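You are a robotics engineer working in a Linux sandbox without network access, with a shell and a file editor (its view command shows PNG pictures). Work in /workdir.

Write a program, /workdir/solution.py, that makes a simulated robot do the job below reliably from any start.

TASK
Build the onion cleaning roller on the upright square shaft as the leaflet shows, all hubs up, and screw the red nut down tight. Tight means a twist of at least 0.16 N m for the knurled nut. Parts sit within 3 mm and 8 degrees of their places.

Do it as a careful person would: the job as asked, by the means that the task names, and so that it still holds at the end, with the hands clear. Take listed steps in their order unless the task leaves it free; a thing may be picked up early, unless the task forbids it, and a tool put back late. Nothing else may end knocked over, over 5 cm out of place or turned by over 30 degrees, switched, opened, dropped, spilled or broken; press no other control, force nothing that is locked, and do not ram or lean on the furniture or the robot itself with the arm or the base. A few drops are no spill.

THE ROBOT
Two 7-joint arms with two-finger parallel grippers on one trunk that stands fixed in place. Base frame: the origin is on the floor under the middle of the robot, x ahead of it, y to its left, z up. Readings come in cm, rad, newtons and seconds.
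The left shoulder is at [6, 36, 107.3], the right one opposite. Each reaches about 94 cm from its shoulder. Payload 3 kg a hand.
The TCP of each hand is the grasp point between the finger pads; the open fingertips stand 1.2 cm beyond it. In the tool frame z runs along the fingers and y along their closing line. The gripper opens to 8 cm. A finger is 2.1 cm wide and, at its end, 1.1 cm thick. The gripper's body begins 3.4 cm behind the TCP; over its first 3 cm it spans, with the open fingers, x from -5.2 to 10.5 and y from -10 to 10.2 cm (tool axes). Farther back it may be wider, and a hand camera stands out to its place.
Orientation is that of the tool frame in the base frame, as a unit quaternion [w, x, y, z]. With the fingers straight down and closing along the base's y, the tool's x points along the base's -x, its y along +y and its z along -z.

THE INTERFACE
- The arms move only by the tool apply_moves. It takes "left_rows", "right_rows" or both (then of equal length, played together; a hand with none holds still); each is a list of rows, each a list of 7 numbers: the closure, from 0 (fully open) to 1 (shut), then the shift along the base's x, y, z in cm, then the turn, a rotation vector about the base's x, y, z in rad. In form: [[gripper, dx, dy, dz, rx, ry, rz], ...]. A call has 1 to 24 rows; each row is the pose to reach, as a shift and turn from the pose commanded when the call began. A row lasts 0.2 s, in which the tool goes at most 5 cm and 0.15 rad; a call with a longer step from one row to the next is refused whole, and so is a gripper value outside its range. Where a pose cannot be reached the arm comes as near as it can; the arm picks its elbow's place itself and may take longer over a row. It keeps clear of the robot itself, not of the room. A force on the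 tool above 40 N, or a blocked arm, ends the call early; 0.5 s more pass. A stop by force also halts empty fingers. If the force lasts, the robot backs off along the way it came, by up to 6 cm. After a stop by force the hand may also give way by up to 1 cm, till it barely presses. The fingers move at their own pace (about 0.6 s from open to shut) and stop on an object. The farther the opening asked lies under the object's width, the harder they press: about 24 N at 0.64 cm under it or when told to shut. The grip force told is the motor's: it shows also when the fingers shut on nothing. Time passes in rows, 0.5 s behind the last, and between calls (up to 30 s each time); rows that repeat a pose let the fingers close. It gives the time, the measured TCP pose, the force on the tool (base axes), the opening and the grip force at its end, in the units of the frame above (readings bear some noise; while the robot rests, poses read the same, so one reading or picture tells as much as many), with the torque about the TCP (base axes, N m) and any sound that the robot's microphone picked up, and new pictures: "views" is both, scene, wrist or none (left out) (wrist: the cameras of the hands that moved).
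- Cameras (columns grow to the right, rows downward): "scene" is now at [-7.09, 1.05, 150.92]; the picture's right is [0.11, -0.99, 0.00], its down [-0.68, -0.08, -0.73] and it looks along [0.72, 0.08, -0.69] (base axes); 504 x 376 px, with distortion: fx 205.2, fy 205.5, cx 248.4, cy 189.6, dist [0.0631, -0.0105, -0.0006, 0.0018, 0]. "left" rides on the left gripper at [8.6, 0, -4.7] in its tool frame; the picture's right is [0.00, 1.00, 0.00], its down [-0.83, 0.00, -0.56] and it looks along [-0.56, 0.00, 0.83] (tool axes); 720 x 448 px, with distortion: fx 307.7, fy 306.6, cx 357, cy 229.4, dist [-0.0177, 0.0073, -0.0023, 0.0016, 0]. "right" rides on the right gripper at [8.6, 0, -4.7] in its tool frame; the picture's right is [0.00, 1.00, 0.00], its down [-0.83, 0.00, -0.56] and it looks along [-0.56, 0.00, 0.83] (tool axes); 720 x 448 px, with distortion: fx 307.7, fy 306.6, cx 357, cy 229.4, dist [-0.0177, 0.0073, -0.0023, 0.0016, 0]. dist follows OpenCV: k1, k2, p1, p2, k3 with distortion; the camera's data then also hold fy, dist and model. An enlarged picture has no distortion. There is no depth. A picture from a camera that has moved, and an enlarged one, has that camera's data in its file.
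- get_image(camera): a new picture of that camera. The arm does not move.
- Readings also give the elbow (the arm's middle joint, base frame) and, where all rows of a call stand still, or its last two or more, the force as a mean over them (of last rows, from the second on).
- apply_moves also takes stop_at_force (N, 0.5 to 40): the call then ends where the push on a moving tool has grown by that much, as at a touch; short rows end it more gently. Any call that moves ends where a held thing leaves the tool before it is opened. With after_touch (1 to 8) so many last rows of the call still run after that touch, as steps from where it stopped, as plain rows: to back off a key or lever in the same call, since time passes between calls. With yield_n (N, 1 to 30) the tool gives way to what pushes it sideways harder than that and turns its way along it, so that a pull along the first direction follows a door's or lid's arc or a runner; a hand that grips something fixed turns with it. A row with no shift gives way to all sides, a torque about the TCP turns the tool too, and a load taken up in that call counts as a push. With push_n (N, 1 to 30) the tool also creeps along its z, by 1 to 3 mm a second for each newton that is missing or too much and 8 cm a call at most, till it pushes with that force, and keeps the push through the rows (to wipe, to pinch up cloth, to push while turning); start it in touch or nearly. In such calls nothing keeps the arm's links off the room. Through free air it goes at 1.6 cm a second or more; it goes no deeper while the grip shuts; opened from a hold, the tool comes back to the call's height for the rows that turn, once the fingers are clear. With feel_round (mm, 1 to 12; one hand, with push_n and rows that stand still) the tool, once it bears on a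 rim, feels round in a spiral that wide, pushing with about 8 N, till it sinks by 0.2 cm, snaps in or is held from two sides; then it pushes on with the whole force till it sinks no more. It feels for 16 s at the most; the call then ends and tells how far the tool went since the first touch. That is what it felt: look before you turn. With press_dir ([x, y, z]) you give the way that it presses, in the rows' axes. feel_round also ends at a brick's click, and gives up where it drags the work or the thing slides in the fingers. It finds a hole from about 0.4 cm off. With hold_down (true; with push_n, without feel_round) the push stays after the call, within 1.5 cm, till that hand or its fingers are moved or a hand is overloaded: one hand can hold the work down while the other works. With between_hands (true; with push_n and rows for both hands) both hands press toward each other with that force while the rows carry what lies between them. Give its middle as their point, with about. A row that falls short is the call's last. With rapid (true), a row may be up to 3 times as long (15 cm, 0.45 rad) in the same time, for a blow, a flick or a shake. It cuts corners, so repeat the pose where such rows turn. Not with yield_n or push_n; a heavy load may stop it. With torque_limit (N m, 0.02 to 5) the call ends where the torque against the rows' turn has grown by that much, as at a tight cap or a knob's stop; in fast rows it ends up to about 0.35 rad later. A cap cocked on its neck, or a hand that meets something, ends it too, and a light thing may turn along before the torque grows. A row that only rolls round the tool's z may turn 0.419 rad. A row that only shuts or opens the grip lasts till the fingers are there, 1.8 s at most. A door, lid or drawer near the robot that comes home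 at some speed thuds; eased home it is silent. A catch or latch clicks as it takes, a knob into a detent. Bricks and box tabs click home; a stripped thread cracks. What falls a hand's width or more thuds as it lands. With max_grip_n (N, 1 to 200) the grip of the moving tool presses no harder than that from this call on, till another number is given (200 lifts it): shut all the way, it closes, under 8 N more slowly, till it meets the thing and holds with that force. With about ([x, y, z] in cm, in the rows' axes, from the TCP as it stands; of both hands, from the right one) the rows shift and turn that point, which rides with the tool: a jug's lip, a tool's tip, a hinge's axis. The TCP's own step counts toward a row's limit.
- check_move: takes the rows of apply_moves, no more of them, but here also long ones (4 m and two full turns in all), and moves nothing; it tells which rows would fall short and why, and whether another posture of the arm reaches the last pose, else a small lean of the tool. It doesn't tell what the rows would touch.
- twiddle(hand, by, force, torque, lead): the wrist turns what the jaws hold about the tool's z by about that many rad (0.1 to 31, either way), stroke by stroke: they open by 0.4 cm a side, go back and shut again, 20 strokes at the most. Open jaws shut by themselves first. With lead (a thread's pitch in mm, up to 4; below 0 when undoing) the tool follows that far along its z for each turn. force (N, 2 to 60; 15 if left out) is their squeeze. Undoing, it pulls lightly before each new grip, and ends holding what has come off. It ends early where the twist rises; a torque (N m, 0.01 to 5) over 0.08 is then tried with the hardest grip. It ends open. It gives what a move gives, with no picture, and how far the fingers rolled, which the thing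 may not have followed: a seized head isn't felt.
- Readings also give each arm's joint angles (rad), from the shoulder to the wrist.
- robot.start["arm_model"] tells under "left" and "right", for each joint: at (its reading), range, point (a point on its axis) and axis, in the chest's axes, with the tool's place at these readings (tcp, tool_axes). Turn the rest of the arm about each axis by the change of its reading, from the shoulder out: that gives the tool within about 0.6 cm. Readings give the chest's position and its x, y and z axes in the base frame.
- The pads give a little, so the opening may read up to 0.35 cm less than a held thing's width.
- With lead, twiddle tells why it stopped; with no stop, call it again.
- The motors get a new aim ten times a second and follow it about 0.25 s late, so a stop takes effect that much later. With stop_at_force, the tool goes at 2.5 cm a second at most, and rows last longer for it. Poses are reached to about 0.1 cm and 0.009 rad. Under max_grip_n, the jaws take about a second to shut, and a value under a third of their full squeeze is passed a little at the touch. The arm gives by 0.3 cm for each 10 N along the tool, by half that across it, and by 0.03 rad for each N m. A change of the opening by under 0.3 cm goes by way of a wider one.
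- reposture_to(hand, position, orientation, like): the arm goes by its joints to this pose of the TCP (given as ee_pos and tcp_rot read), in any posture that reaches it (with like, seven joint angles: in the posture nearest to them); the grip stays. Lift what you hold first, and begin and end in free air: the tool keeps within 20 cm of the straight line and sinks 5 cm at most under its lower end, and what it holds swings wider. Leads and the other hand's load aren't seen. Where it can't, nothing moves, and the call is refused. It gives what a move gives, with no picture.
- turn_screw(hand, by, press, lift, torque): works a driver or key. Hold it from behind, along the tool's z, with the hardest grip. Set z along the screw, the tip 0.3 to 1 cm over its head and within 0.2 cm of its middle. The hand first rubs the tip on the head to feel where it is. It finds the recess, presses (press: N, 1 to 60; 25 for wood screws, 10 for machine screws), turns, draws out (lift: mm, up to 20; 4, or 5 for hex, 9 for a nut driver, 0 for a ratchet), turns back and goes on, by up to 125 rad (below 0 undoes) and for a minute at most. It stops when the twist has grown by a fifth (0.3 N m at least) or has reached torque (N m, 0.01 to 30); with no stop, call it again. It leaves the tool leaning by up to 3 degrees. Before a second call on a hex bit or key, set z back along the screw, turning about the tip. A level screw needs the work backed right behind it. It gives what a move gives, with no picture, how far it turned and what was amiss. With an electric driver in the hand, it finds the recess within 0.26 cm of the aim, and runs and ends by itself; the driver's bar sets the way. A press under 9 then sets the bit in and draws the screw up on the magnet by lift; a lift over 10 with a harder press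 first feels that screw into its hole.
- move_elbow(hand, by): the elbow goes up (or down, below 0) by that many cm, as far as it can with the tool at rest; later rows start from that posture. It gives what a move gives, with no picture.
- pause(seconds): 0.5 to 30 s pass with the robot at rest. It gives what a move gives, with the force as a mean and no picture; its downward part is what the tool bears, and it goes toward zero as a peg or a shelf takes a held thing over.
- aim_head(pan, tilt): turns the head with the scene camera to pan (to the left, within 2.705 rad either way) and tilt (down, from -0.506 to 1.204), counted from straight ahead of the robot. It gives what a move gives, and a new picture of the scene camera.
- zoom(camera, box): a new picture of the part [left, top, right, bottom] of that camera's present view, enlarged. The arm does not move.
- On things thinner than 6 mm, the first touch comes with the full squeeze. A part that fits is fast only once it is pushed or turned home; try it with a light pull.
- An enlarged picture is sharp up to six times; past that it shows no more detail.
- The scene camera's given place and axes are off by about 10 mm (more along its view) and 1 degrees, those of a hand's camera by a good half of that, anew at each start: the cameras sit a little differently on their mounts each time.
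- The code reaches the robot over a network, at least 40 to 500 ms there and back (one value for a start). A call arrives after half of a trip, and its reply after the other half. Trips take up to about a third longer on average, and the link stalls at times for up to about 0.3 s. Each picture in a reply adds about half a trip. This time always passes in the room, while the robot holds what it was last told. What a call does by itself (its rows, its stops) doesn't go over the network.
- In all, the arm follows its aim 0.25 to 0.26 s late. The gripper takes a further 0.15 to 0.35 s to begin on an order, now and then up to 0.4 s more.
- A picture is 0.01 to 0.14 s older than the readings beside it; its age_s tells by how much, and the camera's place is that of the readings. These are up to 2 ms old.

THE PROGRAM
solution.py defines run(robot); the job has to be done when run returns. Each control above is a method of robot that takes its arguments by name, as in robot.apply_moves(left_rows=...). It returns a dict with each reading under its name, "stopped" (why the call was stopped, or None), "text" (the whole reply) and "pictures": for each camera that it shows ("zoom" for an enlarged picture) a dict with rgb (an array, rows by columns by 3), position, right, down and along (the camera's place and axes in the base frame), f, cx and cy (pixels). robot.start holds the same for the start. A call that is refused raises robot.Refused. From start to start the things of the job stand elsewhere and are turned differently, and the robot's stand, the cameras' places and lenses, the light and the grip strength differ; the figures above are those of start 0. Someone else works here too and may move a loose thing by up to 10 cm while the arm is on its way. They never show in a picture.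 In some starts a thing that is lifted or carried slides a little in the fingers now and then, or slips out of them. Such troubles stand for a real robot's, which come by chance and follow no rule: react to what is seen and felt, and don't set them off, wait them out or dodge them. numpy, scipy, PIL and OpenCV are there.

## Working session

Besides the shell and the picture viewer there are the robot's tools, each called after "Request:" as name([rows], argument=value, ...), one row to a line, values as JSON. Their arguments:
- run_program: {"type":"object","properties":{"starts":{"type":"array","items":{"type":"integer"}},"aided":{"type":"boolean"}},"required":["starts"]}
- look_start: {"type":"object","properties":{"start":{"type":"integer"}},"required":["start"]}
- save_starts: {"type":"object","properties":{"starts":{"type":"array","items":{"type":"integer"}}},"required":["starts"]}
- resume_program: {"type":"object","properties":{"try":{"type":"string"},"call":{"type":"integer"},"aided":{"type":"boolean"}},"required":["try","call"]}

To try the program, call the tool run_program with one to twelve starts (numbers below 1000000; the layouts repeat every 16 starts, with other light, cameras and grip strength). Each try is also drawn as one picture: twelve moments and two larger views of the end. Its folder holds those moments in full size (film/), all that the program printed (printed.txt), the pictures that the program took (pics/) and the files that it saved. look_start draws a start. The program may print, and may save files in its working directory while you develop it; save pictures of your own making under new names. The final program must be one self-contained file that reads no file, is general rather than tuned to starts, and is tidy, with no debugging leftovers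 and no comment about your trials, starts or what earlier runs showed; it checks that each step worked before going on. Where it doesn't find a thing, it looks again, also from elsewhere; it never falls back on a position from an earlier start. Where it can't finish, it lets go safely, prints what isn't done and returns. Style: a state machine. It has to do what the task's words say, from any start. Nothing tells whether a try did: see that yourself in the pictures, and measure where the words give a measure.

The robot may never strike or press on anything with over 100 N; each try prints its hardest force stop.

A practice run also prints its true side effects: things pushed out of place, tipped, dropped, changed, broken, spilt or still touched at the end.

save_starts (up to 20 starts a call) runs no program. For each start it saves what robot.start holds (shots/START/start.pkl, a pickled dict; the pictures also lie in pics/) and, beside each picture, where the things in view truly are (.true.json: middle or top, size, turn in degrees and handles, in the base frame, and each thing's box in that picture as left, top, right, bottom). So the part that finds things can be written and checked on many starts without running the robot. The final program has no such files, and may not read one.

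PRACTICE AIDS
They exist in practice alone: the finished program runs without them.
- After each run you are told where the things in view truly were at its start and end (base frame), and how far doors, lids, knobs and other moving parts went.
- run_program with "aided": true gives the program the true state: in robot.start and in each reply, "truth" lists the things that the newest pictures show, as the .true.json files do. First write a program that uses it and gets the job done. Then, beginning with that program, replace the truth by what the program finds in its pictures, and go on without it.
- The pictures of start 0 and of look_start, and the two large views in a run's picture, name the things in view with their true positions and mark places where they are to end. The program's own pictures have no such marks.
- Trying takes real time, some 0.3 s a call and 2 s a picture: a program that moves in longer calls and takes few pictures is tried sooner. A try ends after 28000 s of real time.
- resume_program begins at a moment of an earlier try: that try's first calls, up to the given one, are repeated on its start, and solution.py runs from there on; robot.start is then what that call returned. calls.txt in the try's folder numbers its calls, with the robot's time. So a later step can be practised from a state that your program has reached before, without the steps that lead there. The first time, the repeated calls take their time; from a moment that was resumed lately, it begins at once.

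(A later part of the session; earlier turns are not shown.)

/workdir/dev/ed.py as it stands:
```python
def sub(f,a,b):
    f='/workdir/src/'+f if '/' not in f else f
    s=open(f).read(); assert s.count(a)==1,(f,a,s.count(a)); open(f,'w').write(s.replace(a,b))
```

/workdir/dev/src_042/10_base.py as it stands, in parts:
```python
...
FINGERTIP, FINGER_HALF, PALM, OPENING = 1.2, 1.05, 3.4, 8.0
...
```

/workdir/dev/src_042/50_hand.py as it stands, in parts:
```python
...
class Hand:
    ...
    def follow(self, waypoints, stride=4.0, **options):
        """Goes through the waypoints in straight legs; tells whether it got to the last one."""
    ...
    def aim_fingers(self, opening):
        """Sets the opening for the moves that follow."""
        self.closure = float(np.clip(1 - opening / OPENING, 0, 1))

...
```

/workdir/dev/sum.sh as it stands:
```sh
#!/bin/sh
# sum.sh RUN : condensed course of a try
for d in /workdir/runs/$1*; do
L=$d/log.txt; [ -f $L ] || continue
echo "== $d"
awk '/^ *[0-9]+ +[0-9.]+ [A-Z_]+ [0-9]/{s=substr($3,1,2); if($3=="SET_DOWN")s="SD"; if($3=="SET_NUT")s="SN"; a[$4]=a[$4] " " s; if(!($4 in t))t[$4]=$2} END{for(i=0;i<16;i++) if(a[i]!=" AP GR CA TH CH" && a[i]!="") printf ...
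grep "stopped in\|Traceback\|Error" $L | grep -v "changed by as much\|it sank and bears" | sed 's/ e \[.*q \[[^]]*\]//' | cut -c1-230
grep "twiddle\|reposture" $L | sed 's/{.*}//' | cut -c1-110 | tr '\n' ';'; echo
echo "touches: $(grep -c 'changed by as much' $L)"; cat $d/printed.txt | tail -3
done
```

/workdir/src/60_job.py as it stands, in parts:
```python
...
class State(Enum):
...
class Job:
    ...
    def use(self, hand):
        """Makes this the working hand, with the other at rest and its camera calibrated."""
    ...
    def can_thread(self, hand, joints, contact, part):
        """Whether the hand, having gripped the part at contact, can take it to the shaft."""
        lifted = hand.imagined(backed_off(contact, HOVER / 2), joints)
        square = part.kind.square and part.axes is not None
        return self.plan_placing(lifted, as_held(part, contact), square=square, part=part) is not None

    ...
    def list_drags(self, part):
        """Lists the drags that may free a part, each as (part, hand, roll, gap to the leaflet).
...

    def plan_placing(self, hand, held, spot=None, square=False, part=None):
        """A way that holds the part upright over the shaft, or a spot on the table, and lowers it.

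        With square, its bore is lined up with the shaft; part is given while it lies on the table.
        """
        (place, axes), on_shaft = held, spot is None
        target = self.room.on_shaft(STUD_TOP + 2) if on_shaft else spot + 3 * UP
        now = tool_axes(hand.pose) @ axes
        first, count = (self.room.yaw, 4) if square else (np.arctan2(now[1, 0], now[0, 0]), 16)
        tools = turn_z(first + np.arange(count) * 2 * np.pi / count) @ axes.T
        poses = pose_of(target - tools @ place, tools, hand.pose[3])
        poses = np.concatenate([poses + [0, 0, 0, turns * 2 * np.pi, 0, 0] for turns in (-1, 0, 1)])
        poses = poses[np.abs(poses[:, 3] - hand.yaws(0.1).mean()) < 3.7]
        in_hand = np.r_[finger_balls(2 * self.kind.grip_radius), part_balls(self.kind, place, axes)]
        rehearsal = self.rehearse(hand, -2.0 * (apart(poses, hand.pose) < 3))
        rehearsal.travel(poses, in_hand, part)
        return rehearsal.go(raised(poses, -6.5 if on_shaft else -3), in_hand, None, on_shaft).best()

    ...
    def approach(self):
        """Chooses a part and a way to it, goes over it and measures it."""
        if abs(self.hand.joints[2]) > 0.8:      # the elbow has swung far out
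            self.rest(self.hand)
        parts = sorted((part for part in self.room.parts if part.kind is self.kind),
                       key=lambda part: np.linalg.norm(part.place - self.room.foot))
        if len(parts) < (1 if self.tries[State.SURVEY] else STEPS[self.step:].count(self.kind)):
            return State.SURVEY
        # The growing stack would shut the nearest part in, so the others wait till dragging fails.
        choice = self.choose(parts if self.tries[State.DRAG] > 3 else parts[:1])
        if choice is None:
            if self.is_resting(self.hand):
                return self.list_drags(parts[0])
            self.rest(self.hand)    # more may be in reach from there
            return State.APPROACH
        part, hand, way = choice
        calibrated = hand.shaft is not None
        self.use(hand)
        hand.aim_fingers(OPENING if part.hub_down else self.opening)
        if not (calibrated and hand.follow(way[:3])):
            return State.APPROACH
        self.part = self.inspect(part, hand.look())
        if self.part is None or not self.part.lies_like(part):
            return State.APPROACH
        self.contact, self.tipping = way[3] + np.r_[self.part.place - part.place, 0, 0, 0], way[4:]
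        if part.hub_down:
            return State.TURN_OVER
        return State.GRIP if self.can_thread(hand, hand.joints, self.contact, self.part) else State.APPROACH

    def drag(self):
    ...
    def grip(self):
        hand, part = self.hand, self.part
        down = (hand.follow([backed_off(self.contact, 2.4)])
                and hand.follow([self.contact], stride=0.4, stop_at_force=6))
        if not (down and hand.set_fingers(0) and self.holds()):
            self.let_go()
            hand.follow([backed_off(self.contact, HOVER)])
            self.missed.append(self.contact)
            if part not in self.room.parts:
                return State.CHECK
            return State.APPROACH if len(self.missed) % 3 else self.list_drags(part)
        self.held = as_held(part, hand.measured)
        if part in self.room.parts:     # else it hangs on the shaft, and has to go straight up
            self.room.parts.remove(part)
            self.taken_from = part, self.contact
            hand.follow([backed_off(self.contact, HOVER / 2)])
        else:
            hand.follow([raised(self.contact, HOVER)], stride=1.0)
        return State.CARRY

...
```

Request:
run_program(starts=[526,542,558,574,590,520,516,521,523,527,513,512])

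```text
start 526: the program ran to its end; ended at 1063 s after 309 calls; force stops 0; side effects: none; picture: runs/043_start526/film.png
truly, at the start (base frame, cm): ball bearing middle [62.8, -30.9, 74.6], turned -138.0 degrees; end flange middle [54.2, -25.4, 74.6], turned -162.0 degrees; blue star middle [77.7, -13.8, 74.9], turned -171.0 degrees; white spacer middle [54.5, -15.1, 74.5], turned 172.0 degrees; yellow star middle [90.2, -11.4, 74.9], turned -164.0 degrees; white spacer middle [48.1, -10.7, 74.5], turned 163.0 degrees; blue star middle [91.9, -25.3, 74.9], turned -162.0 degrees; white spacer middle [40.9, -8.5, 74.5], turned -168.0 degrees; yellow star middle [92.8, -43.6, 74.9], turned -179.0 degrees; white spacer middle [31.8, -10.9, 74.5], turned 169.0 degrees; blue star middle [80.9, -28.7, 74.9], turned 180.0 degrees; end flange middle [44.2, -27.2, 74.6], turned -161.0 degrees; ball bearing middle [44.0, -17.8, 74.6], turned -173.0 degrees; white spacer middle [37.4, -17.7, 74.5], turned 169.0 degrees; drive pulley middle [33.9, -38.4, 74.8], turned 167.0 degrees; knurled nut middle [36.0, -25.7, 74.8], turned -6.0 degrees
truly, at the end (base frame, cm): ball bearing middle [64.0, -17.5, 77.0], turned -100.0 degrees; end flange middle [64.0, -17.5, 78.2], turned -179.0 degrees; blue star middle [64.0, -17.5, 79.8], turned -180.0 degrees; white spacer middle [64.0, -17.5, 81.2], turned 172.0 degrees; yellow star middle [64.0, -17.5, 82.7], turned 180.0 degrees; white spacer middle [64.1, -17.5, 84.1], turned 163.0 degrees; blue star middle [64.0, -17.5, 91.3], turned -90.0 degrees; white spacer middle [64.0, -17.4, 87.0], turned 169.0 degrees; yellow star middle [64.0, -17.5, 88.4], turned 180.0 degrees; blue star middle [64.0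, -17.5, 85.5], turned 180.0 degrees; end flange middle [64.0, -17.5, 92.8], turned -180.0 degrees; ball bearing middle [64.0, -17.5, 94.1], turned -172.0 degrees; white spacer middle [64.0, -17.5, 89.9], turned 170.0 degrees; drive pulley middle [64.0, -17.5, 96.6], turned -180.0 degrees; knurled nut middle [64.0, -17.5, 98.2], turned -49.0 degrees; leaflet middle [65.1, -47.1, 87.3], turned 175.0 degrees
calls 309 sim 1063.4 real 1624 cpu 337

start 542: the program ran to its end; ended at 1079 s after 326 calls; force stops 0; side effects: none; picture: runs/043_start542/film.png
truly, at the start (base frame, cm): ball bearing middle [62.8, -30.9, 74.6], turned -138.0 degrees; end flange middle [54.2, -25.4, 74.6], turned -162.0 degrees; blue star middle [77.7, -13.8, 74.9], turned -171.0 degrees; white spacer middle [54.5, -15.1, 74.5], turned 172.0 degrees; yellow star middle [90.2, -11.4, 74.9], turned -164.0 degrees; white spacer middle [48.1, -10.7, 74.5], turned 163.0 degrees; blue star middle [91.9, -25.3, 74.9], turned -162.0 degrees; white spacer middle [40.9, -8.5, 74.5], turned -168.0 degrees; yellow star middle [92.8, -43.6, 74.9], turned -179.0 degrees; white spacer middle [31.8, -10.9, 74.5], turned 169.0 degrees; blue star middle [80.9, -28.7, 74.9], turned 180.0 degrees; end flange middle [44.2, -27.2, 74.6], turned -161.0 degrees; ball bearing middle [44.0, -17.8, 74.6], turned -173.0 degrees; white spacer middle [37.4, -17.7, 74.5], turned 169.0 degrees; drive pulley middle [33.9, -38.4, 74.8], turned 167.0 degrees; knurled nut middle [36.0, -25.7, 74.8], turned -6.0 degrees
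truly, at the end (base frame, cm): ball bearing middle [64.0, -17.5, 77.0], turned -105.0 degrees; end flange middle [64.0, -17.5, 78.2], turned 180.0 degrees; blue star middle [64.0, -17.5, 79.8], turned -180.0 degrees; white spacer middle [64.1, -17.5, 81.2], turned 173.0 degrees; yellow star middle [64.0, -17.5, 82.7], turned -180.0 degrees; white spacer middle [64.0, -17.4, 84.1], turned 163.0 degrees; blue star middle [64.0, -17.5, 91.3], turned -90.0 degrees; yellow star middle [64.0, -17.5, 88.4], turned 180.0 degrees; white spacer middle [64.0, -17.5, 95.2], turned 169.0 degrees; blue star middle [64.0, -17.5, 85.5], turned -180.0 degrees; end flange middle [64.0, -17.5, 92.8], turned 179.0 degrees; ball bearing middle [64.0, -17.5, 94.1], turned -175.0 degrees; drive pulley middle [64.0, -17.5, 96.6], turned -180.0 degrees; knurled nut middle [64.0, -17.5, 98.2], turned -51.0 degrees; leaflet middle [65.1, -47.1, 87.3], turned 175.0 degrees
calls 326 sim 1079.1 real 1649 cpu 367

start 558: the program ran to its end; ended at 907 s after 280 calls; force stops 0; side effects: none; picture: runs/043_start558/film.png
truly, at the start (base frame, cm): ball bearing middle [62.8, -30.9, 74.6], turned -138.0 degrees; end flange middle [54.2, -25.4, 74.6], turned -162.0 degrees; blue star middle [77.7, -13.8, 74.9], turned -171.0 degrees; white spacer middle [54.5, -15.1, 74.5], turned 172.0 degrees; yellow star middle [90.2, -11.4, 74.9], turned -164.0 degrees; white spacer middle [48.1, -10.7, 74.5], turned 163.0 degrees; blue star middle [91.9, -25.3, 74.9], turned -162.0 degrees; white spacer middle [40.9, -8.5, 74.5], turned -168.0 degrees; yellow star middle [92.8, -43.6, 74.9], turned -179.0 degrees; white spacer middle [31.8, -10.9, 74.5], turned 169.0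 degrees; blue star middle [80.9, -28.7, 74.9], turned 180.0 degrees; end flange middle [44.2, -27.2, 74.6], turned -161.0 degrees; ball bearing middle [44.0, -17.8, 74.6], turned -173.0 degrees; white spacer middle [37.4, -17.7, 74.5], turned 169.0 degrees; drive pulley middle [33.9, -38.4, 74.8], turned 167.0 degrees; knurled nut middle [36.0, -25.7, 74.8], turned -6.0 degrees
truly, at the end (base frame, cm): ball bearing middle [64.0, -17.5, 77.0], turned -91.0 degrees; end flange middle [64.0, -17.5, 78.2], turned 180.0 degrees; blue star middle [64.0, -17.5, 79.8], turned 180.0 degrees; white spacer middle [64.0, -17.5, 81.2], turned 172.0 degrees; yellow star middle [64.0, -17.5, 82.7], turned 178.0 degrees; white spacer middle [64.0, -17.5, 84.1], turned 155.0 degrees; blue star middle [91.9, -25.3, 74.9], turned -162.0 degrees; yellow star middle [64.0, -17.5, 88.4], turned -180.0 degrees; white spacer middle [31.8, -10.9, 74.5], turned 169.0 degrees; blue star middle [64.0, -17.4, 85.5], turned 180.0 degrees; end flange middle [44.2, -27.2, 74.6], turned -161.0 degrees; ball bearing middle [44.0, -17.8, 74.6], turned -173.0 degrees; white spacer middle [64.0, -17.5, 89.9], turned 169.0 degrees; drive pulley middle [33.9, -38.4, 74.8], turned 167.0 degrees; knurled nut middle [36.0, -25.7, 74.8], turned -6.0 degrees; leaflet middle [65.1, -47.1, 87.3], turned 175.0 degrees
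Not done: approach did not succeed. Still to fit: blue star, end flange, ball bearing, white spacer, drive pulley, knurled nut.
calls 280 sim 906.9 real 1719 cpu 489

start 574: the program ran to its end; ended at 1072 s after 315 calls; force stops 0; side effects: none; picture: runs/043_start574/film.png
truly, at the start (base frame, cm): ball bearing middle [62.8, -30.9, 74.6], turned -138.0 degrees; end flange middle [54.2, -25.4, 74.6], turned -162.0 degrees; blue star middle [77.7, -13.8, 74.9], turned -171.0 degrees; white spacer middle [54.5, -15.1, 74.5], turned 172.0 degrees; yellow star middle [90.2, -11.4, 74.9], turned -164.0 degrees; white spacer middle [48.1, -10.7, 74.5], turned 163.0 degrees; blue star middle [91.9, -25.3, 74.9], turned -162.0 degrees; white spacer middle [40.9, -8.5, 74.5], turned -168.0 degrees; yellow star middle [92.8, -43.6, 74.9], turned -179.0 degrees; white spacer middle [31.8, -10.9, 74.5], turned 169.0 degrees; blue star middle [80.9, -28.7, 74.9], turned 180.0 degrees; end flange middle [44.2, -27.2, 74.6], turned -161.0 degrees; ball bearing middle [44.0, -17.8, 74.6], turned -173.0 degrees; white spacer middle [37.4, -17.7, 74.5], turned 169.0 degrees; drive pulley middle [33.9, -38.4, 74.8], turned 167.0 degrees; knurled nut middle [36.0, -25.7, 74.8], turned -6.0 degrees
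truly, at the end (base frame, cm): ball bearing middle [64.0, -17.6, 77.0], turned -137.0 degrees; end flange middle [64.0, -17.5, 78.2], turned 180.0 degrees; blue star middle [64.0, -17.5, 79.8], turned -180.0 degrees; white spacer middle [64.0, -17.5, 81.2], turned 173.0 degrees; yellow star middle [64.0, -17.5, 82.7], turned 180.0 degrees; white spacer middle [64.0, -17.5, 84.1], turned 163.0 degrees; blue star middle [64.0, -17.5, 91.3], turned -90.0 degrees; yellow star middle [64.0, -17.5, 88.4], turned -180.0 degrees; white spacer middle [64.0, -17.5, 95.2], turned 148.0 degrees; blue star middle [64.0, -17.5, 85.5], turned 180.0 degrees; end flange middle [64.0, -17.5, 92.8], turned -89.0 degrees; ball bearing middle [64.0, -17.6, 94.1], turned -173.0 degrees; drive pulley middle [64.0, -17.5, 96.6], turned -180.0 degrees; knurled nut middle [64.0, -17.5, 98.2], turned -49.0 degrees; leaflet middle [65.1, -47.1, 87.3], turned 175.0 degrees
calls 315 sim 1071.5 real 1643 cpu 347

start 590: the program ran to its end; ended at 1252 s after 327 calls; force stops 0; side effects: none; picture: runs/043_start590/film.png
truly, at the start (base frame, cm): ball bearing middle [62.8, -30.9, 74.6], turned -138.0 degrees; end flange middle [54.2, -25.4, 74.6], turned -162.0 degrees; blue star middle [77.7, -13.8, 74.9], turned -171.0 degrees; white spacer middle [54.5, -15.1, 74.5], turned 172.0 degrees; yellow star middle [90.2, -11.4, 74.9], turned -164.0 degrees; white spacer middle [48.1, -10.7, 74.5], turned 163.0 degrees; blue star middle [91.9, -25.3, 74.9], turned -162.0 degrees; white spacer middle [40.9, -8.5, 74.5], turned -168.0 degrees; yellow star middle [92.8, -43.6, 74.9], turned -179.0 degrees; white spacer middle [31.8, -10.9, 74.5], turned 169.0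 degrees; blue star middle [80.9, -28.7, 74.9], turned 180.0 degrees; end flange middle [44.2, -27.2, 74.6], turned -161.0 degrees; ball bearing middle [44.0, -17.8, 74.6], turned -173.0 degrees; white spacer middle [37.4, -17.7, 74.5], turned 169.0 degrees; drive pulley middle [33.9, -38.4, 74.8], turned 167.0 degrees; knurled nut middle [36.0, -25.7, 74.8], turned -6.0 degrees
truly, at the end (base frame, cm): ball bearing middle [64.0, -17.5, 77.0], turned -111.0 degrees; end flange middle [64.0, -17.5, 78.2], turned 180.0 degrees; blue star middle [64.0, -17.5, 79.8], turned -180.0 degrees; white spacer middle [64.0, -17.5, 81.2], turned 171.0 degrees; yellow star middle [64.0, -17.5, 82.7], turned -179.0 degrees; white spacer middle [64.0, -17.5, 84.1], turned 146.0 degrees; blue star middle [64.0, -17.5, 91.3], turned -89.0 degrees; white spacer middle [64.0, -17.4, 87.0], turned 170.0 degrees; yellow star middle [64.0, -17.5, 88.4], turned 180.0 degrees; white spacer middle [64.0, -17.5, 95.2], turned 168.0 degrees; blue star middle [64.0, -17.5, 85.5], turned 180.0 degrees; end flange middle [64.0, -17.5, 92.8], turned 180.0 degrees; ball bearing middle [64.0, -17.5, 94.1], turned -173.0 degrees; white spacer middle [64.0, -17.5, 89.9], turned 170.0 degrees; drive pulley middle [64.0, -17.5, 96.6], turned -180.0 degrees; knurled nut middle [64.0, -17.5, 98.2], turned -51.0 degrees
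calls 327 sim 1252.2 real 1670 cpu 359

start 520: the program ran to its end; ended at 942 s after 296 calls; force stops 0; side effects: none; picture: runs/043_start520/film.png
truly, at the start (base frame, cm): ball bearing middle [72.1, -10.1, 74.6], turned -94.0 degrees; end flange middle [80.4, -7.9, 74.6], turned -110.0 degrees; blue star middle [61.1, 16.5, 74.9], turned -75.0 degrees; white spacer middle [61.0, -6.0, 74.5], turned -63.0 degrees; yellow star middle [62.9, 30.0, 74.9], turned -77.0 degrees; white spacer middle [59.9, -12.4, 74.5], turned -98.0 degrees; blue star middle [75.5, 30.9, 74.9], turned -81.0 degrees; white spacer middle [61.2, -20.8, 74.5], turned -130.0 degrees; yellow star middle [94.1, 30.9, 74.9], turned -76.0 degrees; white spacer middle [59.8, -27.5, 74.5], turned -92.0 degrees; blue star middle [76.8, 19.5, 74.9], turned -95.0 degrees; end flange middle [80.1, -17.5, 74.6], turned -100.0 degrees; ball bearing middle [68.7, -17.5, 74.6], turned -106.0 degrees; white spacer middle [73.3, -24.4, 74.5], turned -86.0 degrees; drive pulley middle [90.5, -25.9, 74.8], turned -75.0 degrees; knurled nut middle [80.5, -26.7, 74.8], turned 95.0 degrees
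truly, at the end (base frame, cm): ball bearing middle [67.5, 4.0, 77.0], turned -71.0 degrees; end flange middle [67.5, 4.0, 78.2], turned -90.0 degrees; blue star middle [67.5, 4.0, 79.8], turned -90.0 degrees; white spacer middle [67.4, 4.0, 81.2], turned -65.0 degrees; yellow star middle [67.5, 4.0, 82.7], turned -90.0 degrees; white spacer middle [67.5, 4.0, 84.1], turned -75.0 degrees; blue star middle [67.5, 4.0, 91.3], turned -90.0 degrees; white spacer middle [67.5, 3.9, 87.0], turned -104.0 degrees; yellow star middle [67.5, 4.0, 88.4], turned -91.0 degrees; white spacer middle [67.6, 4.0, 95.2], turned -73.0 degrees; blue star middle [67.5, 4.0, 85.5], turned -90.0 degrees; end flange middle [67.5, 4.0, 92.8], turned -90.0 degrees; ball bearing middle [67.5, 4.0, 94.1], turned -84.0 degrees; white spacer middle [67.5, 4.0, 89.9], turned -64.0 degrees; drive pulley middle [67.5, 4.0, 96.6], turned -90.0 degrees; knurled nut middle [67.5, 4.0, 98.2], turned -141.0 degrees
calls 296 sim 942.3 real 1160 cpu 138

start 516: the program ran to its end; ended at 850 s after 296 calls; force stops 0; side effects: none; picture: runs/043_start516/film.png
truly, at the start (base frame, cm): ball bearing middle [69.5, -8.4, 74.6], turned -95.0 degrees; end flange middle [80.6, -4.9, 74.6], turned -79.0 degrees; blue star middle [62.9, 17.9, 74.9], turned -77.0 degrees; white spacer middle [58.5, -1.8, 74.5], turned -100.0 degrees; yellow star middle [63.3, 34.4, 74.9], turned -77.0 degrees; white spacer middle [63.2, -14.8, 74.5], turned -109.0 degrees; blue star middle [75.2, 30.9, 74.9], turned -77.0 degrees; white spacer middle [58.4, -21.3, 74.5], turned -101.0 degrees; yellow star middle [89.0, 34.9, 74.9], turned -92.0 degrees; white spacer middle [60.1, -28.1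, 74.5], turned -86.0 degrees; blue star middle [78.6, 19.7, 74.9], turned -89.0 degrees; end flange middle [80.0, -20.0, 74.6], turned -102.0 degrees; ball bearing middle [71.5, -17.4, 74.6], turned -65.0 degrees; white spacer middle [70.2, -27.3, 74.5], turned -116.0 degrees; drive pulley middle [90.8, -24.3, 74.8], turned -101.0 degrees; knurled nut middle [82.4, -27.9, 74.8], turned 58.0 degrees
truly, at the end (base frame, cm): ball bearing middle [67.5, 4.0, 77.0], turned -108.0 degrees; end flange middle [67.5, 4.0, 78.2], turned -90.0 degrees; blue star middle [67.5, 4.0, 79.8], turned -90.0 degrees; white spacer middle [67.5, 4.0, 81.2], turned -101.0 degrees; yellow star middle [67.5, 4.0, 82.7], turned -90.0 degrees; white spacer middle [67.5, 4.0, 84.1], turned -86.0 degrees; blue star middle [67.5, 4.0, 91.3], turned -90.0 degrees; white spacer middle [67.5, 4.0, 87.0], turned -79.0 degrees; yellow star middle [67.5, 4.0, 88.4], turned -90.0 degrees; white spacer middle [67.5, 4.0, 95.2], turned -64.0 degrees; blue star middle [67.5, 4.0, 85.5], turned -90.0 degrees; end flange middle [67.5, 4.0, 92.8], turned -90.0 degrees; ball bearing middle [67.5, 4.0, 94.1], turned -42.0 degrees; white spacer middle [67.5, 4.0, 89.9], turned -94.0 degrees; drive pulley middle [67.5, 4.0, 96.6], turned -90.0 degrees; knurled nut middle [67.5, 4.0, 98.2], turned 90.0 degrees
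calls 296 sim 850.0 real 1098 cpu 135

start 521: the program ran to its end; ended at 914 s after 300 calls; force stops 0; side effects: none; picture: runs/043_start521/film.png
truly, at the start (base frame, cm): ball bearing middle [70.5, -7.1, 74.6], turned -86.0 degrees; end flange middle [80.3, -3.9, 74.6], turned -87.0 degrees; blue star middle [62.5, 16.7, 74.9], turned -78.0 degrees; white spacer middle [60.4, -8.0, 74.5], turned -89.0 degrees; yellow star middle [62.7, 28.5, 74.9], turned -89.0 degrees; white spacer middle [59.8, -14.2, 74.5], turned -99.0 degrees; blue star middle [74.6, 30.0, 74.9], turned -94.0 degrees; white spacer middle [63.2, -20.4, 74.5], turned -65.0 degrees; yellow star middle [91.6, 34.3, 74.9], turned -75.0 degrees; white spacer middle [60.7, -28.2, 74.5], turned -83.0 degrees; blue star middle [81.0, 7.2, 74.9], turned -68.0 degrees; end flange middle [77.8, -13.4, 74.6], turned -80.0 degrees; ball bearing middle [69.2, -16.3, 74.6], turned -81.0 degrees; white spacer middle [76.2, -22.8, 74.5], turned -94.0 degrees; drive pulley middle [86.0, -26.0, 74.8], turned -63.0 degrees; knurled nut middle [74.4, -29.6, 74.8], turned 67.0 degrees
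truly, at the end (base frame, cm): ball bearing middle [67.5, 4.0, 77.0], turned -67.0 degrees; end flange middle [67.5, 4.0, 78.2], turned -90.0 degrees; blue star middle [67.5, 4.0, 79.8], turned -90.0 degrees; white spacer middle [67.5, 4.0, 81.2], turned -89.0 degrees; yellow star middle [67.5, 4.0, 82.7], turned -90.0 degrees; white spacer middle [67.5, 4.0, 84.1], turned -78.0 degrees; blue star middle [67.5, 4.0, 91.3], turned -90.0 degrees; white spacer middle [67.5, 4.0, 87.0], turned -43.0 degrees; yellow star middle [67.5, 4.0, 88.4], turned -90.0 degrees; white spacer middle [67.5, 4.0, 95.2], turned -61.0 degrees; blue star middle [67.5, 4.0, 85.5], turned -90.0 degrees; end flange middle [67.5, 4.0, 92.8], turned -90.0 degrees; ball bearing middle [67.5, 4.0, 94.1], turned -54.0 degrees; white spacer middle [67.5, 4.0, 89.9], turned -71.0 degrees; drive pulley middle [67.5, 4.0, 96.6], turned 0.0 degrees; knurled nut middle [67.5, 4.0, 98.2], turned 92.0 degrees
calls 300 sim 913.8 real 1101 cpu 132

start 523: the program ran to its end; ended at 887 s after 291 calls; force stops 0; side effects: none; picture: runs/043_start523/film.png
truly, at the start (base frame, cm): ball bearing middle [72.8, -7.5, 74.6], turned -89.0 degrees; end flange middle [81.4, -2.2, 74.6], turned -94.0 degrees; blue star middle [62.9, 17.6, 74.9], turned -70.0 degrees; white spacer middle [64.8, -7.2, 74.5], turned -80.0 degrees; yellow star middle [63.7, 34.1, 74.9], turned -93.0 degrees; white spacer middle [58.9, -14.7, 74.5], turned -80.0 degrees; blue star middle [75.4, 31.9, 74.9], turned -77.0 degrees; white spacer middle [61.2, -20.7, 74.5], turned -94.0 degrees; yellow star middle [92.7, 34.3, 74.9], turned -85.0 degrees; white spacer middle [62.5, -28.9, 74.5],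 turned -88.0 degrees; blue star middle [77.5, 20.4, 74.9], turned -95.0 degrees; end flange middle [81.3, -15.7, 74.6], turned -122.0 degrees; ball bearing middle [70.2, -17.7, 74.6], turned -103.0 degrees; white spacer middle [68.9, -28.8, 74.5], turned -127.0 degrees; drive pulley middle [89.5, -26.8, 74.8], turned -110.0 degrees; knurled nut middle [79.5, -27.0, 74.8], turned 121.0 degrees
truly, at the end (base frame, cm): ball bearing middle [67.5, 4.0, 77.0], turned -89.0 degrees; end flange middle [67.5, 4.0, 78.2], turned -90.0 degrees; blue star middle [67.5, 4.0, 79.8], turned -90.0 degrees; white spacer middle [67.5, 4.1, 81.2], turned -80.0 degrees; yellow star middle [67.5, 4.0, 82.7], turned -90.0 degrees; white spacer middle [67.5, 4.0, 84.1], turned -52.0 degrees; blue star middle [67.5, 4.0, 91.3], turned -90.0 degrees; white spacer middle [67.5, 4.1, 87.0], turned -72.0 degrees; yellow star middle [67.5, 4.0, 88.4], turned -90.0 degrees; white spacer middle [67.5, 4.1, 95.2], turned -66.0 degrees; blue star middle [67.5, 4.0, 85.5], turned -90.0 degrees; end flange middle [67.5, 4.0, 92.8], turned -90.0 degrees; ball bearing middle [67.5, 4.0, 94.1], turned -80.0 degrees; white spacer middle [67.5, 4.0, 89.9], turned -105.0 degrees; drive pulley middle [67.5, 4.0, 96.6], turned -90.0 degrees; knurled nut middle [67.5, 4.0, 98.2], turned -122.0 degrees
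calls 291 sim 886.6 real 1113 cpu 132

start 527: the program ran to its end; ended at 933 s after 319 calls; force stops 0; side effects: none; picture: runs/043_start527/film.png
truly, at the start (base frame, cm): ball bearing middle [69.3, 2.6, 74.6], turned -80.0 degrees; end flange middle [80.1, 7.8, 74.6], turned -104.0 degrees; blue star middle [63.0, 27.5, 74.9], turned -75.0 degrees; white spacer middle [61.0, 3.9, 74.5], turned -94.0 degrees; yellow star middle [63.6, 39.0, 74.9], turned -98.0 degrees; white spacer middle [58.9, -2.2, 74.5], turned -103.0 degrees; blue star middle [75.5, 41.2, 74.9], turned -85.0 degrees; white spacer middle [58.4, -9.5, 74.5], turned -86.0 degrees; yellow star middle [90.3, 43.8, 74.9], turned -68.0 degrees; white spacer middle [59.2, -18.6, 74.5], turned -91.0 degrees; blue star middle [74.9, 25.1, 74.9], turned -97.0 degrees; end flange middle [78.1, -4.6, 74.6], turned -112.0 degrees; ball bearing middle [70.5, -9.1, 74.6], turned -96.0 degrees; white spacer middle [68.5, -16.4, 74.5], turned -115.0 degrees; drive pulley middle [86.5, -18.1, 74.8], turned -88.0 degrees; knurled nut middle [74.4, -17.7, 74.8], turned 86.0 degrees
truly, at the end (base frame, cm): ball bearing middle [67.5, 14.0, 77.0], turned -43.0 degrees; end flange middle [67.5, 14.0, 78.2], turned -90.0 degrees; blue star middle [67.5, 14.0, 85.5], turned -90.0 degrees; white spacer middle [67.5, 13.9, 81.2], turned -72.0 degrees; yellow star middle [67.5, 14.0, 82.7], turned -180.0 degrees; white spacer middle [67.4, 14.0, 84.1], turned -79.0 degrees; blue star middle [67.5, 14.0, 91.3], turned -90.0 degrees; white spacer middle [67.6, 14.0, 87.0], turned -71.0 degrees; yellow star middle [67.5, 14.0, 88.4], turned -90.0 degrees; blue star middle [67.5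, 14.0, 79.8], turned -89.0 degrees; end flange middle [67.5, 14.0, 92.8], turned -90.0 degrees; ball bearing middle [67.5, 14.0, 94.1], turned -74.0 degrees; white spacer middle [67.5, 14.0, 89.9], turned -70.0 degrees; drive pulley middle [67.5, 14.0, 96.6], turned -90.0 degrees; knurled nut middle [67.5, 14.0, 98.2], turned 132.0 degrees
calls 319 sim 933.0 real 1237 cpu 162

start 513: the program ran to its end; ended at 875 s after 294 calls; force stops 0; side effects: none; picture: runs/043_start513/film.png
truly, at the start (base frame, cm): ball bearing middle [69.9, -9.9, 74.6], turned -73.0 degrees; end flange middle [78.5, -5.0, 74.6], turned -112.0 degrees; blue star middle [61.8, 18.7, 74.9], turned -81.0 degrees; white spacer middle [63.8, -7.5, 74.5], turned -80.0 degrees; yellow star middle [61.7, 32.5, 74.9], turned -75.0 degrees; white spacer middle [62.3, -14.7, 74.5], turned -89.0 degrees; blue star middle [73.0, 32.6, 74.9], turned -81.0 degrees; white spacer middle [59.7, -20.8, 74.5], turned -88.0 degrees; yellow star middle [85.9, 35.3, 74.9], turned -78.0 degrees; white spacer middle [62.9, -26.8, 74.5], turned -122.0 degrees; blue star middle [73.9, 17.1, 74.9], turned -82.0 degrees; end flange middle [81.4, -14.7, 74.6], turned -81.0 degrees; ball bearing middle [69.9, -19.4, 74.6], turned -76.0 degrees; white spacer middle [69.1, -28.5, 74.5], turned -102.0 degrees; drive pulley middle [89.9, -25.6, 74.8], turned -50.0 degrees; knurled nut middle [75.0, -25.6, 74.8], turned 100.0 degrees
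truly, at the end (base frame, cm): ball bearing middle [67.6, 4.0, 77.0], turned -17.0 degrees; end flange middle [67.5, 4.0, 78.2], turned -180.0 degrees; blue star middle [67.5, 4.0, 85.5], turned -90.0 degrees; white spacer middle [67.5, 4.1, 81.2], turned -80.0 degrees; yellow star middle [67.5, 4.0, 82.7], turned -90.0 degrees; white spacer middle [67.5, 4.0, 84.1], turned -80.0 degrees; blue star middle [67.5, 4.0, 91.3], turned -91.0 degrees; white spacer middle [67.5, 4.0, 87.0], turned -66.0 degrees; yellow star middle [67.5, 4.0, 88.4], turned -90.0 degrees; white spacer middle [67.4, 4.0, 89.9], turned -101.0 degrees; blue star middle [67.5, 4.0, 79.8], turned -90.0 degrees; end flange middle [67.5, 4.0, 92.8], turned -90.0 degrees; ball bearing middle [67.5, 4.0, 94.1], turned -53.0 degrees; white spacer middle [67.4, 4.0, 95.2], turned -79.0 degrees; drive pulley middle [67.5, 4.0, 96.6], turned -90.0 degrees; knurled nut middle [67.5, 4.0, 98.2], turned 126.0 degrees
calls 294 sim 874.4 real 1085 cpu 133

start 512: the program ran to its end; ended at 992 s after 347 calls; force stops 0; side effects: none; picture: runs/043_start512/film.png
truly, at the start (base frame, cm): ball bearing middle [69.4, -6.5, 74.6], turned -62.0 degrees; end flange middle [78.1, -7.4, 74.6], turned -111.0 degrees; blue star middle [62.5, 18.1, 74.9], turned -75.0 degrees; white spacer middle [62.4, -7.1, 74.5], turned -69.0 degrees; yellow star middle [63.0, 34.5, 74.9], turned -83.0 degrees; white spacer middle [63.8, -14.0, 74.5], turned -104.0 degrees; blue star middle [74.4, 34.0, 74.9], turned -77.0 degrees; white spacer middle [59.9, -19.5, 74.5], turned -85.0 degrees; yellow star middle [90.0, 32.0, 74.9], turned -78.0 degrees; white spacer middle [62.6, -27.0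, 74.5], turned -94.0 degrees; blue star middle [77.3, 15.4, 74.9], turned -49.0 degrees; end flange middle [79.9, -16.9, 74.6], turned -96.0 degrees; ball bearing middle [72.1, -17.4, 74.6], turned -86.0 degrees; white spacer middle [66.7, -21.5, 74.5], turned -89.0 degrees; drive pulley middle [86.4, -28.0, 74.8], turned -63.0 degrees; knurled nut middle [76.0, -28.2, 74.8], turned 94.0 degrees
truly, at the end (base frame, cm): ball bearing middle [67.5, 4.0, 77.0], turned -62.0 degrees; end flange middle [67.5, 4.0, 78.2], turned -90.0 degrees; blue star middle [67.5, 4.0, 79.8], turned -91.0 degrees; white spacer middle [67.4, 4.0, 81.2], turned -54.0 degrees; yellow star middle [67.5, 4.1, 82.7], turned -90.0 degrees; white spacer middle [67.5, 4.0, 84.1], turned -81.0 degrees; blue star middle [67.5, 4.0, 91.3], turned -90.0 degrees; white spacer middle [67.5, 4.0, 87.0], turned -65.0 degrees; yellow star middle [67.5, 4.1, 88.4], turned -90.0 degrees; white spacer middle [67.5, 4.0, 95.2], turned -71.0 degrees; blue star middle [67.5, 4.1, 85.5], turned -89.0 degrees; end flange middle [67.5, 4.0, 92.8], turned -90.0 degrees; ball bearing middle [67.5, 4.0, 94.1], turned -65.0 degrees; white spacer middle [67.5, 4.0, 89.9], turned -67.0 degrees; drive pulley middle [67.5, 4.1, 96.6], turned 89.0 degrees; knurled nut middle [67.5, 4.0, 98.2], turned 121.0 degrees
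calls 347 sim 991.6 real 1273 cpu 169
```

```bash
cd /workdir; dev/sum.sh 043 | cut -c1-250 | grep -v twiddle; awk '$1>=215' runs/043_start558/log.txt | tr -s ' ' | sed 's/ e \[[^]]*\]//' | cut -c1-200 | head -70
```

```text
== /workdir/runs/043_start512
0(0): FI SU AP GR CA TH CH | 4(240): AP GR CA CA CH CH SU AP GR CA TH CH | 14(684): AP GR CA CA CH CH SU AP GR CA TH CH | 15(782): AP GR CA SN TI CH | 
 108  264.4    move left 21 {} [66.61, 8.26, 104.22] stopped in row 17 (left hand): the held thing left the tool; the commanded pose is now the measured one thud
 294  708.5    move right 22 {} [67.61, 3.92, 103.39] stopped in row 21 (right hand): the held thing left the tool; the commanded pose is now the measured one thud
touches: 2
calls 347 sim 991.6 real 1273 cpu 169
== /workdir/runs/043_start513
0(0): FI SU AP GR CA TH CH | 15(671): AP GR CA SN TI CH | 
touches: 2
calls 294 sim 874.4 real 1085 cpu 133
== /workdir/runs/043_start516
0(0): FI SU AP GR CA TH CH | 1(129): AP AP GR CA TH CH | 15(648): AP GR CA SN TI CH | 
touches: 1
calls 296 sim 850.0 real 1098 cpu 135
== /workdir/runs/043_start520
0(0): FI SU AP GR CA TH CH | 3(219): AP AP GR CA TH CH | 15(725): AP GR CA SN TI CH | 
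touches: 1
calls 296 sim 942.3 real 1160 cpu 138
== /workdir/runs/043_start521
0(0): FI SU AP GR CA TH CH | 15(694): AP GR CA SN TI CH | 
touches: 1
calls 300 sim 913.8 real 1101 cpu 132
== /workdir/runs/043_start523
0(0): FI SU AP GR CA TH CH | 15(664): AP GR CA SN TI CH | 
touches: 1
calls 291 sim 886.6 real 1113 cpu 132
== /workdir/runs/043_start526
0(0): FI SU AP GR CA TH CH | 4(195): AP AP DR AP GR CA TH CH | 8(406): AP AP DR DR DR AP AP DR DR AP GR CA TH CH | 15(847): AP GR CA SN TI CH | 
touches: 1
calls 309 sim 1063.4 real 1624 cpu 337
== /workdir/runs/043_start527
0(0): FI SU AP GR CA TH CH | 8(394): AP AP GR CA TH CH | 9(442): AP AP GR CA TH CH | 11(526): AP AP GR CA TH CH | 14(656): AP AP GR CA TH CH | 15(704): AP GR CA SN TI CH | 
touches: 1
calls 319 sim 933.0 real 1237 cpu 162
== /workdir/runs/043_start542
0(0): FI SU AP GR CA TH CA TH CH | 4(201): AP AP DR AP GR CA TH CH | 7(378): AP AP GR CA TH CH | 8(423): AP AP DR DR DR AP AP DR DR AP GR CA TH CH | 13(808): AP AP GR CA TH CH | 15(872): AP GR CA SN TI CH | 
touches: 11
calls 326 sim 1079.1 real 1649 cpu 367
== /workdir/runs/043_start558
0(0): FI SU AP GR AP AP GR CA TH CH | 4(220): AP AP DR AP GR CA TH CH | 8(439): AP AP DR DR DR AP AP DR DR AP GR CA TH CH | 10(726): AP AP AP AP AP AP AP AP AP AP AP AP AP AP AP AP AP AP AP AP AP AP AP AP AP AP AP AP AP AP AP AP AP AP AP AP AP AP AP 
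  91  230.8    reposture_to  None t: 230.8; 165  445.6    reposture_to  None t: 445.6;
touches: 3
Not done: approach did not succeed. Still to fit: blue star, end flange, ball bearing, white spacer, drive pulley, knurled nut.
calls 280 sim 906.9 real 1719 cpu 489
== /workdir/runs/043_start574
0(0): FI SU AP GR CA TH CH | 4(200): AP AP DR AP GR CA TH CH | 8(405): AP AP DR DR DR AP AP DR DR AP GR CA TH CH | 10(693): AP AP GR CA TH CH | 15(861): AP GR CA SN TI CH | 
touches: 3
calls 315 sim 1071.5 real 1643 cpu 347
== /workdir/runs/043_start590
0(0): FI SU AP GR CA TH CH | 4(220): AP AP DR AP GR CA TH CH | 5(342): AP AP DR AP GR CA TH CH | 7(479): AP AP AP GR CA TH CH | 8(538): AP AP DR DR DR AP AP DR DR AP GR CA TH CH | 15(1030): AP GR CA SN TI CH | 
touches: 2
calls 327 sim 1252.2 real 1670 cpu 359
 215 702.1 parts [('ball', 43.8, -17.9, 1.05), ('knurled', 36.1, -25.7, 1.0), ('white', 37.3, -17.7, 0.93), ('white', 31.8, -11.0, 0.93)] 0.4
 215 702.1 fit white spacer place [ 37.35 -17.76 74.03] moved [ 0.04 -0.1 0. ] turn [0. 0. 0.] score 0.79 1.0
 215 702.1 plan 13 / 19 (1.05, array([ 64.1 , -17.53, 95.98, 0.67, 0. , 0.15]))
 215 702.1 GRIP 9 white spacer
 216 705.4 move right 5 {} [37.85, -17.43, 78.01] F [0.3, 0.3, 0.4] w 4.37 q [ 0.09 0.27 0.37 2.69 -0.36 0.37 0.13] 
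 217 707.6 move right 8 {'stop_at_force': 6} [37.32, -17.81, 75.57] F [-0.2, -0.2, 0.7] w 4.37 q [ 0.14 0.35 0.28 2.68 -0.46 0.3 0.2 ] 
 218 709.3 move right 1 {} [37.32, -17.82, 75.57] F [0.0, -0.2, 0.1] w 2.83 q [ 0.14 0.35 0.28 2.68 -0.46 0.3 0.2 ] 
 219 710.7 move right 4 {} [37.7, -17.37, 79.04] F [0.5, -0.8, -0.2] w 2.83 q [ 0.07 0.24 0.4 2.7 -0.32 0.39 0.1 ] 
 219 710.7 CARRY 9 white spacer
 219 710.7 plan 13 / 19 (1.05, array([ 64.02, -17.59, 95.97, 0.67, -0. , 0.15]))
 220 715.5 move right 20 {} [63.97, -17.56, 102.42] F [-0.1, -0.6, -0.3] w 2.83 q [-0.04 0.33 0.4 1.76 -0.18 1.23 -0.24] 
 221 715.5 fit white spacer place [ 64.12 -17.45 100.8 ] moved [0.05 0.1 0.16] turn [ 0.76 -0.05 -0.08] score 0.53 1.0
 221 715.5 plan 15 / 19 (0.94, array([ 63.97, -17.67, 96.06, 0.67, -0.01, 0.16]))
 221 715.5 THREAD 9 white spacer
 222 718.2 move right 4 {} [63.92, -17.64, 101.56] F [-0.5, 1.1, 0.4] w 2.83 q [-0.03 0.34 0.4 1.76 -0.2 1.23 -0.23] 
 223 720.0 move right 6 {'stop_at_force': 6} [63.95, -17.67, 99.27] F [-0.9, 0.8, 0.0] w 2.83 q [-0.03 0.36 0.39 1.79 -0.21 1.18 -0.22] 
 224 723.5 move right 14 {'stop_at_force': 8} [63.92, -17.64, 96.4] F [-1.0, 2.7, 1.3] w 2.83 q [-0.02 0.4 0.38 1.82 -0.23 1.12 -0.21] 
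 225 724.5 move right 1 {} [63.97, -17.67, 96.38] F [0.0, -0.1, -0.2] w 4.44 q [-0.02 0.4 0.38 1.81 -0.23 1.12 -0.21] 
 225 724.5 CHECK 9 white spacer
 226 726.3 move right 6 {} [63.93, -17.63, 105.48] F [0.4, -0.2, 0.8] w 4.44 q [-0.02 0.3 0.4 1.71 -0.18 1.31 -0.24] 
 227 726.3 fit white spacer place [ 64.01 -17.51 89.23] moved [-0.06 0.04 -0.41] turn [0. 0. 0.] score 0.52 0.8
 227 726.3 colour 0.898988
 227 726.3 APPROACH 10 blue star
 227 726.3 plan 7 / 19 (0.02, array([ 64.07, -17.88, 97.03, -1.55, 0. , 0.75]))
 228 732.5 move right 20 {} [82.2, -26.12, 104.62] F [-0.1, 0.1, -1.5] w 4.65 q [-0.11 0.81 0.17 1. 0.48 1.37 1.46] 
 229 736.5 move right 17 {} [88.46, -29.11, 81.76] F [0.2, 0.0, 0.2] w 4.65 q [-0.12 1.09 0.24 1.21 0.8 0.48 1.62] 
 230 736.5 parts [('blue', 92.0, -25.4, 0.88)] 0.3
 230 736.5 fit blue star place [ 91.98 -25.32 74.03] moved [-0.03 0.1 0. ] turn [ 0. 0. 18.36] score 0.75 2.3
 230 736.5 plan 0 / 5 None
 230 736.5 APPROACH 10 blue star
 230 736.5 plan 1 / 5 (0.01, array([ 64.22, -17.84, 97.03, -1.08, 0. , 0.75]))
 231 736.5 parts [('blue', 92.0, -25.4, 0.88)] 0.3
 231 736.5 fit blue star place [ 91.98 -25.33 74.03] moved [-0.02 0.11 0. ] turn [ 0. 0. 18.37] score 0.75 1.9
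 231 736.5 plan 0 / 5 None
 231 736.5 APPROACH 10 blue star
 231 736.5 plan 1 / 5 (0.01, array([ 64.22, -17.84, 97.03, -1.08, 0. , 0.75]))
 232 736.5 parts [('blue', 92.0, -25.4, 0.88)] 0.3
 232 736.5 fit blue star place [ 91.98 -25.33 74.03] moved [-0.02 0.12 0. ] turn [ 0. 0. 18.37] score 0.75 2.2
 232 736.5 plan 0 / 5 None
 232 736.5 APPROACH 10 blue star
 232 736.5 plan 1 / 5 (0.01, array([ 64.22, -17.84, 97.03, -1.08, 0. , 0.75]))
 233 736.5 parts [('blue', 92.0, -25.4, 0.88)] 0.3
 233 736.5 fit blue star place [ 91.98 -25.33 74.03] moved [-0.03 0.11 0. ] turn [ 0. 0. 18.34] score 0.75 2.1
 233 736.5 plan 0 / 5 None
 233 736.5 APPROACH 10 blue star
 233 736.5 plan 1 / 5 (0.01, array([ 64.22, -17.84, 97.03, -1.08, 0. , 0.75]))
 234 736.5 parts [('blue', 92.0, -25.4, 0.88)] 0.3
 234 736.5 fit blue star place [ 91.98 -25.33 74.03] moved [-0.03 0.12 0. ] turn [ 0. 0. 18.37] score 0.75 2.1
 234 736.5 plan 0 / 5 None
 234 736.5 APPROACH 10 blue star
 234 736.5 plan 1 / 5 (0.01, array([ 64.22, -17.84, 97.03, -1.08, 0. , 0.75]))
 235 736.5 parts [('blue', 92.0, -25.4, 0.88)] 0.3
 235 736.5 fit blue star place [ 91.98 -25.33 74.03] moved [-0.02 0.12 0. ] turn [ 0. 0. 18.36] score 0.75 2.0
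 235 736.5 plan 0 / 5 None
 235 736.5 APPROACH 10 blue star
 235 736.5 plan 1 / 5 (0.01, array([ 64.22, -17.84, 97.03, -1.08, 0. , 0.75]))
 236 736.5 parts [('blue', 92.0, -25.4, 0.88)] 0.3
 236 736.5 fit blue star place [ 91.98 -25.33 74.03] moved [-0.03 0.12 0. ] turn [ 0. 0. 18.36] score 0.75 2.2
 236 736.5 plan 0 / 5 None
 236 736.5 APPROACH 10 blue star
 236 736.5 plan 1 / 5 (0.01, array([ 64.22, -17.84, 97.03, -1.08, 0. , 0.75]))
 237 736.5 parts [('blue', 92.0, -25.4, 0.88)] 0.3
 237 736.5 fit blue star place [ 91.98 -25.33 74.03] moved [-0.02 0.12 0. ] turn [ 0. 0. 18.38] score 0.75 2.1
 237 736.5 plan 0 / 5 None
 237 736.5 APPROACH 10 blue star
 237 736.5 plan 1 / 5 (0.01, array([ 64.22, -17.84, 97.03, -1.08, 0. , 0.75]))
 238 736.5 parts [('blue', 92.0, -25.4, 0.88)] 0.3
 238 736.5 fit blue star place [ 91.98 -25.33 74.03] moved [-0.03 0.12 0. ] turn [ 0. 0. 18.35] score 0.75 2.0
 238 736.5 plan 0 / 5 None
 238 736.5 APPROACH 10 blue star
```

```bash
cd /workdir; PYTHONPATH=dev python3 - <<'P'
from ed import sub
sub('60_job.py','''        calibrated = hand.shaft is not None
        self.use(hand)
        hand.aim_fingers(OPENING if part.hub_down else self.opening)
        if not (calibrated and hand.follow(way[:3])):
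            return State.APPROACH
''','''        calibrated = hand.shaft is not None
        self.use(hand)
        if not calibrated:      # the hand has moved since the way was planned
            return State.APPROACH
        hand.aim_fingers(OPENING if part.hub_down else self.opening)
        if not hand.follow(way[:3]):
            return self.miss(part, way[3])
''')
sub('60_job.py','''        return State.GRIP if self.can_thread(hand, hand.joints, self.contact, self.part) else State.APPROACH
''','''        if self.can_thread(hand, hand.joints, self.contact, self.part):
            return State.GRIP
        return self.miss(self.part, self.contact)
''')
sub('60_job.py','''            self.missed.append(self.contact)
            if part not in self.room.parts:
                return State.CHECK
            return State.APPROACH if len(self.missed) % 3 else self.list_drags(part)
''','''            return self.miss(part, self.contact)
''')
sub('60_job.py','''    def plan_placing(self, hand, held''','''    def miss(self, part, contact):
        """Notes a grip that did not work; at every third one, a loose part is dragged elsewhere."""
        self.missed.append(contact)
        if part not in self.room.parts:     # it hangs on the shaft
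            return State.CHECK
        return State.APPROACH if len(self.missed) % 3 else self.list_drags(part)

    def plan_placing(self, hand, held''')
P
ls dev | tr '\n' ' '; grep -l "ck.pkl" dev/*; sed -n '/def approach/,/def drag/p' src/60_job.py
```

```text
a1.py a2.py a3.py a4.py a5.py a6.py a7.py a8.py a9.py common.py debug.py drop.py e1.py e2.py e3.py ed.py flip.py geo.py kin.py layouts.pkl lg.sh lib.py mock.py mockall.sh plate.py resume.py resume2.py seq.py show.py slips.py solution_debug_040.py solution_final_036.py src_027 src_031 src_033 src_036 src_040 src_042 stop3.py strokes.sh sum.sh t1.py t10.py t11.py t12.py t13.py t14.py t15.py t16.py t17.py t18.py t19.py t2.py t20.py t21.py t22.py t23.py t24.py t25.py t26.py t3.py t30.py t31.py t32.py t33.py t34.py t35.py t36.py t37.py t38.py t39.py t4.py t40.py t41.py t42.py t43.py t44.py t45.py t46.py t47.py t48.py t49.py t5.py t50.py t51.py t52.py t53.py t54.py t55.py t56.py t57.py t58.py t59.py t6.py t60.py t61.py t62.py t63.py t64.py t7.py t70.py t71.py t72.py t8.py t9.py x1.py dev/debug.py
dev/resume.py
dev/resume2.py
dev/solution_debug_040.py
dev/t52.py
dev/t61.py
dev/t63.py
dev/t72.py
    def approach(self):
        """Chooses a part and a way to it, goes over it and measures it."""
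        if abs(self.hand.joints[2]) > 0.8:      # the elbow has swung far out
            self.rest(self.hand)
        parts = sorted((part for part in self.room.parts if part.kind is self.kind),
                       key=lambda part: np.linalg.norm(part.place - self.room.foot))
        if len(parts) < (1 if self.tries[State.SURVEY] else STEPS[self.step:].count(self.kind)):
            return State.SURVEY
        # The growing stack would shut the nearest part in, so the others wait till dragging fails.
        choice = self.choose(parts if self.tries[State.DRAG] > 3 else parts[:1])
        if choice is None:
            if self.is_resting(self.hand):
                return self.list_drags(parts[0])
            self.rest(self.hand)    # more may be in reach from there
            return State.APPROACH
        part, hand, way = choice
        calibrated = hand.shaft is not None
        self.use(hand)
        if not calibrated:      # the hand has moved since the way was planned
            return State.APPROACH
        hand.aim_fingers(OPENING if part.hub_down else self.opening)
        if not hand.follow(way[:3]):
            return self.miss(part, way[3])
        self.part = self.inspect(part, hand.look())
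        if self.part is None or not self.part.lies_like(part):
            return State.APPROACH
        self.contact, self.tipping = way[3] + np.r_[self.part.place - part.place, 0, 0, 0], way[4:]
        if part.hub_down:
            return State.TURN_OVER
        if self.can_thread(hand, hand.joints, self.contact, self.part):
            return State.GRIP
        return self.miss(self.part, self.contact)

    def drag(self):grep: dev/src_027: Is a directory
grep: dev/src_031: Is a directory
grep: dev/src_033: Is a directory
grep: dev/src_036: Is a directory
grep: dev/src_040: Is a directory
grep: dev/src_042: Is a directory
```

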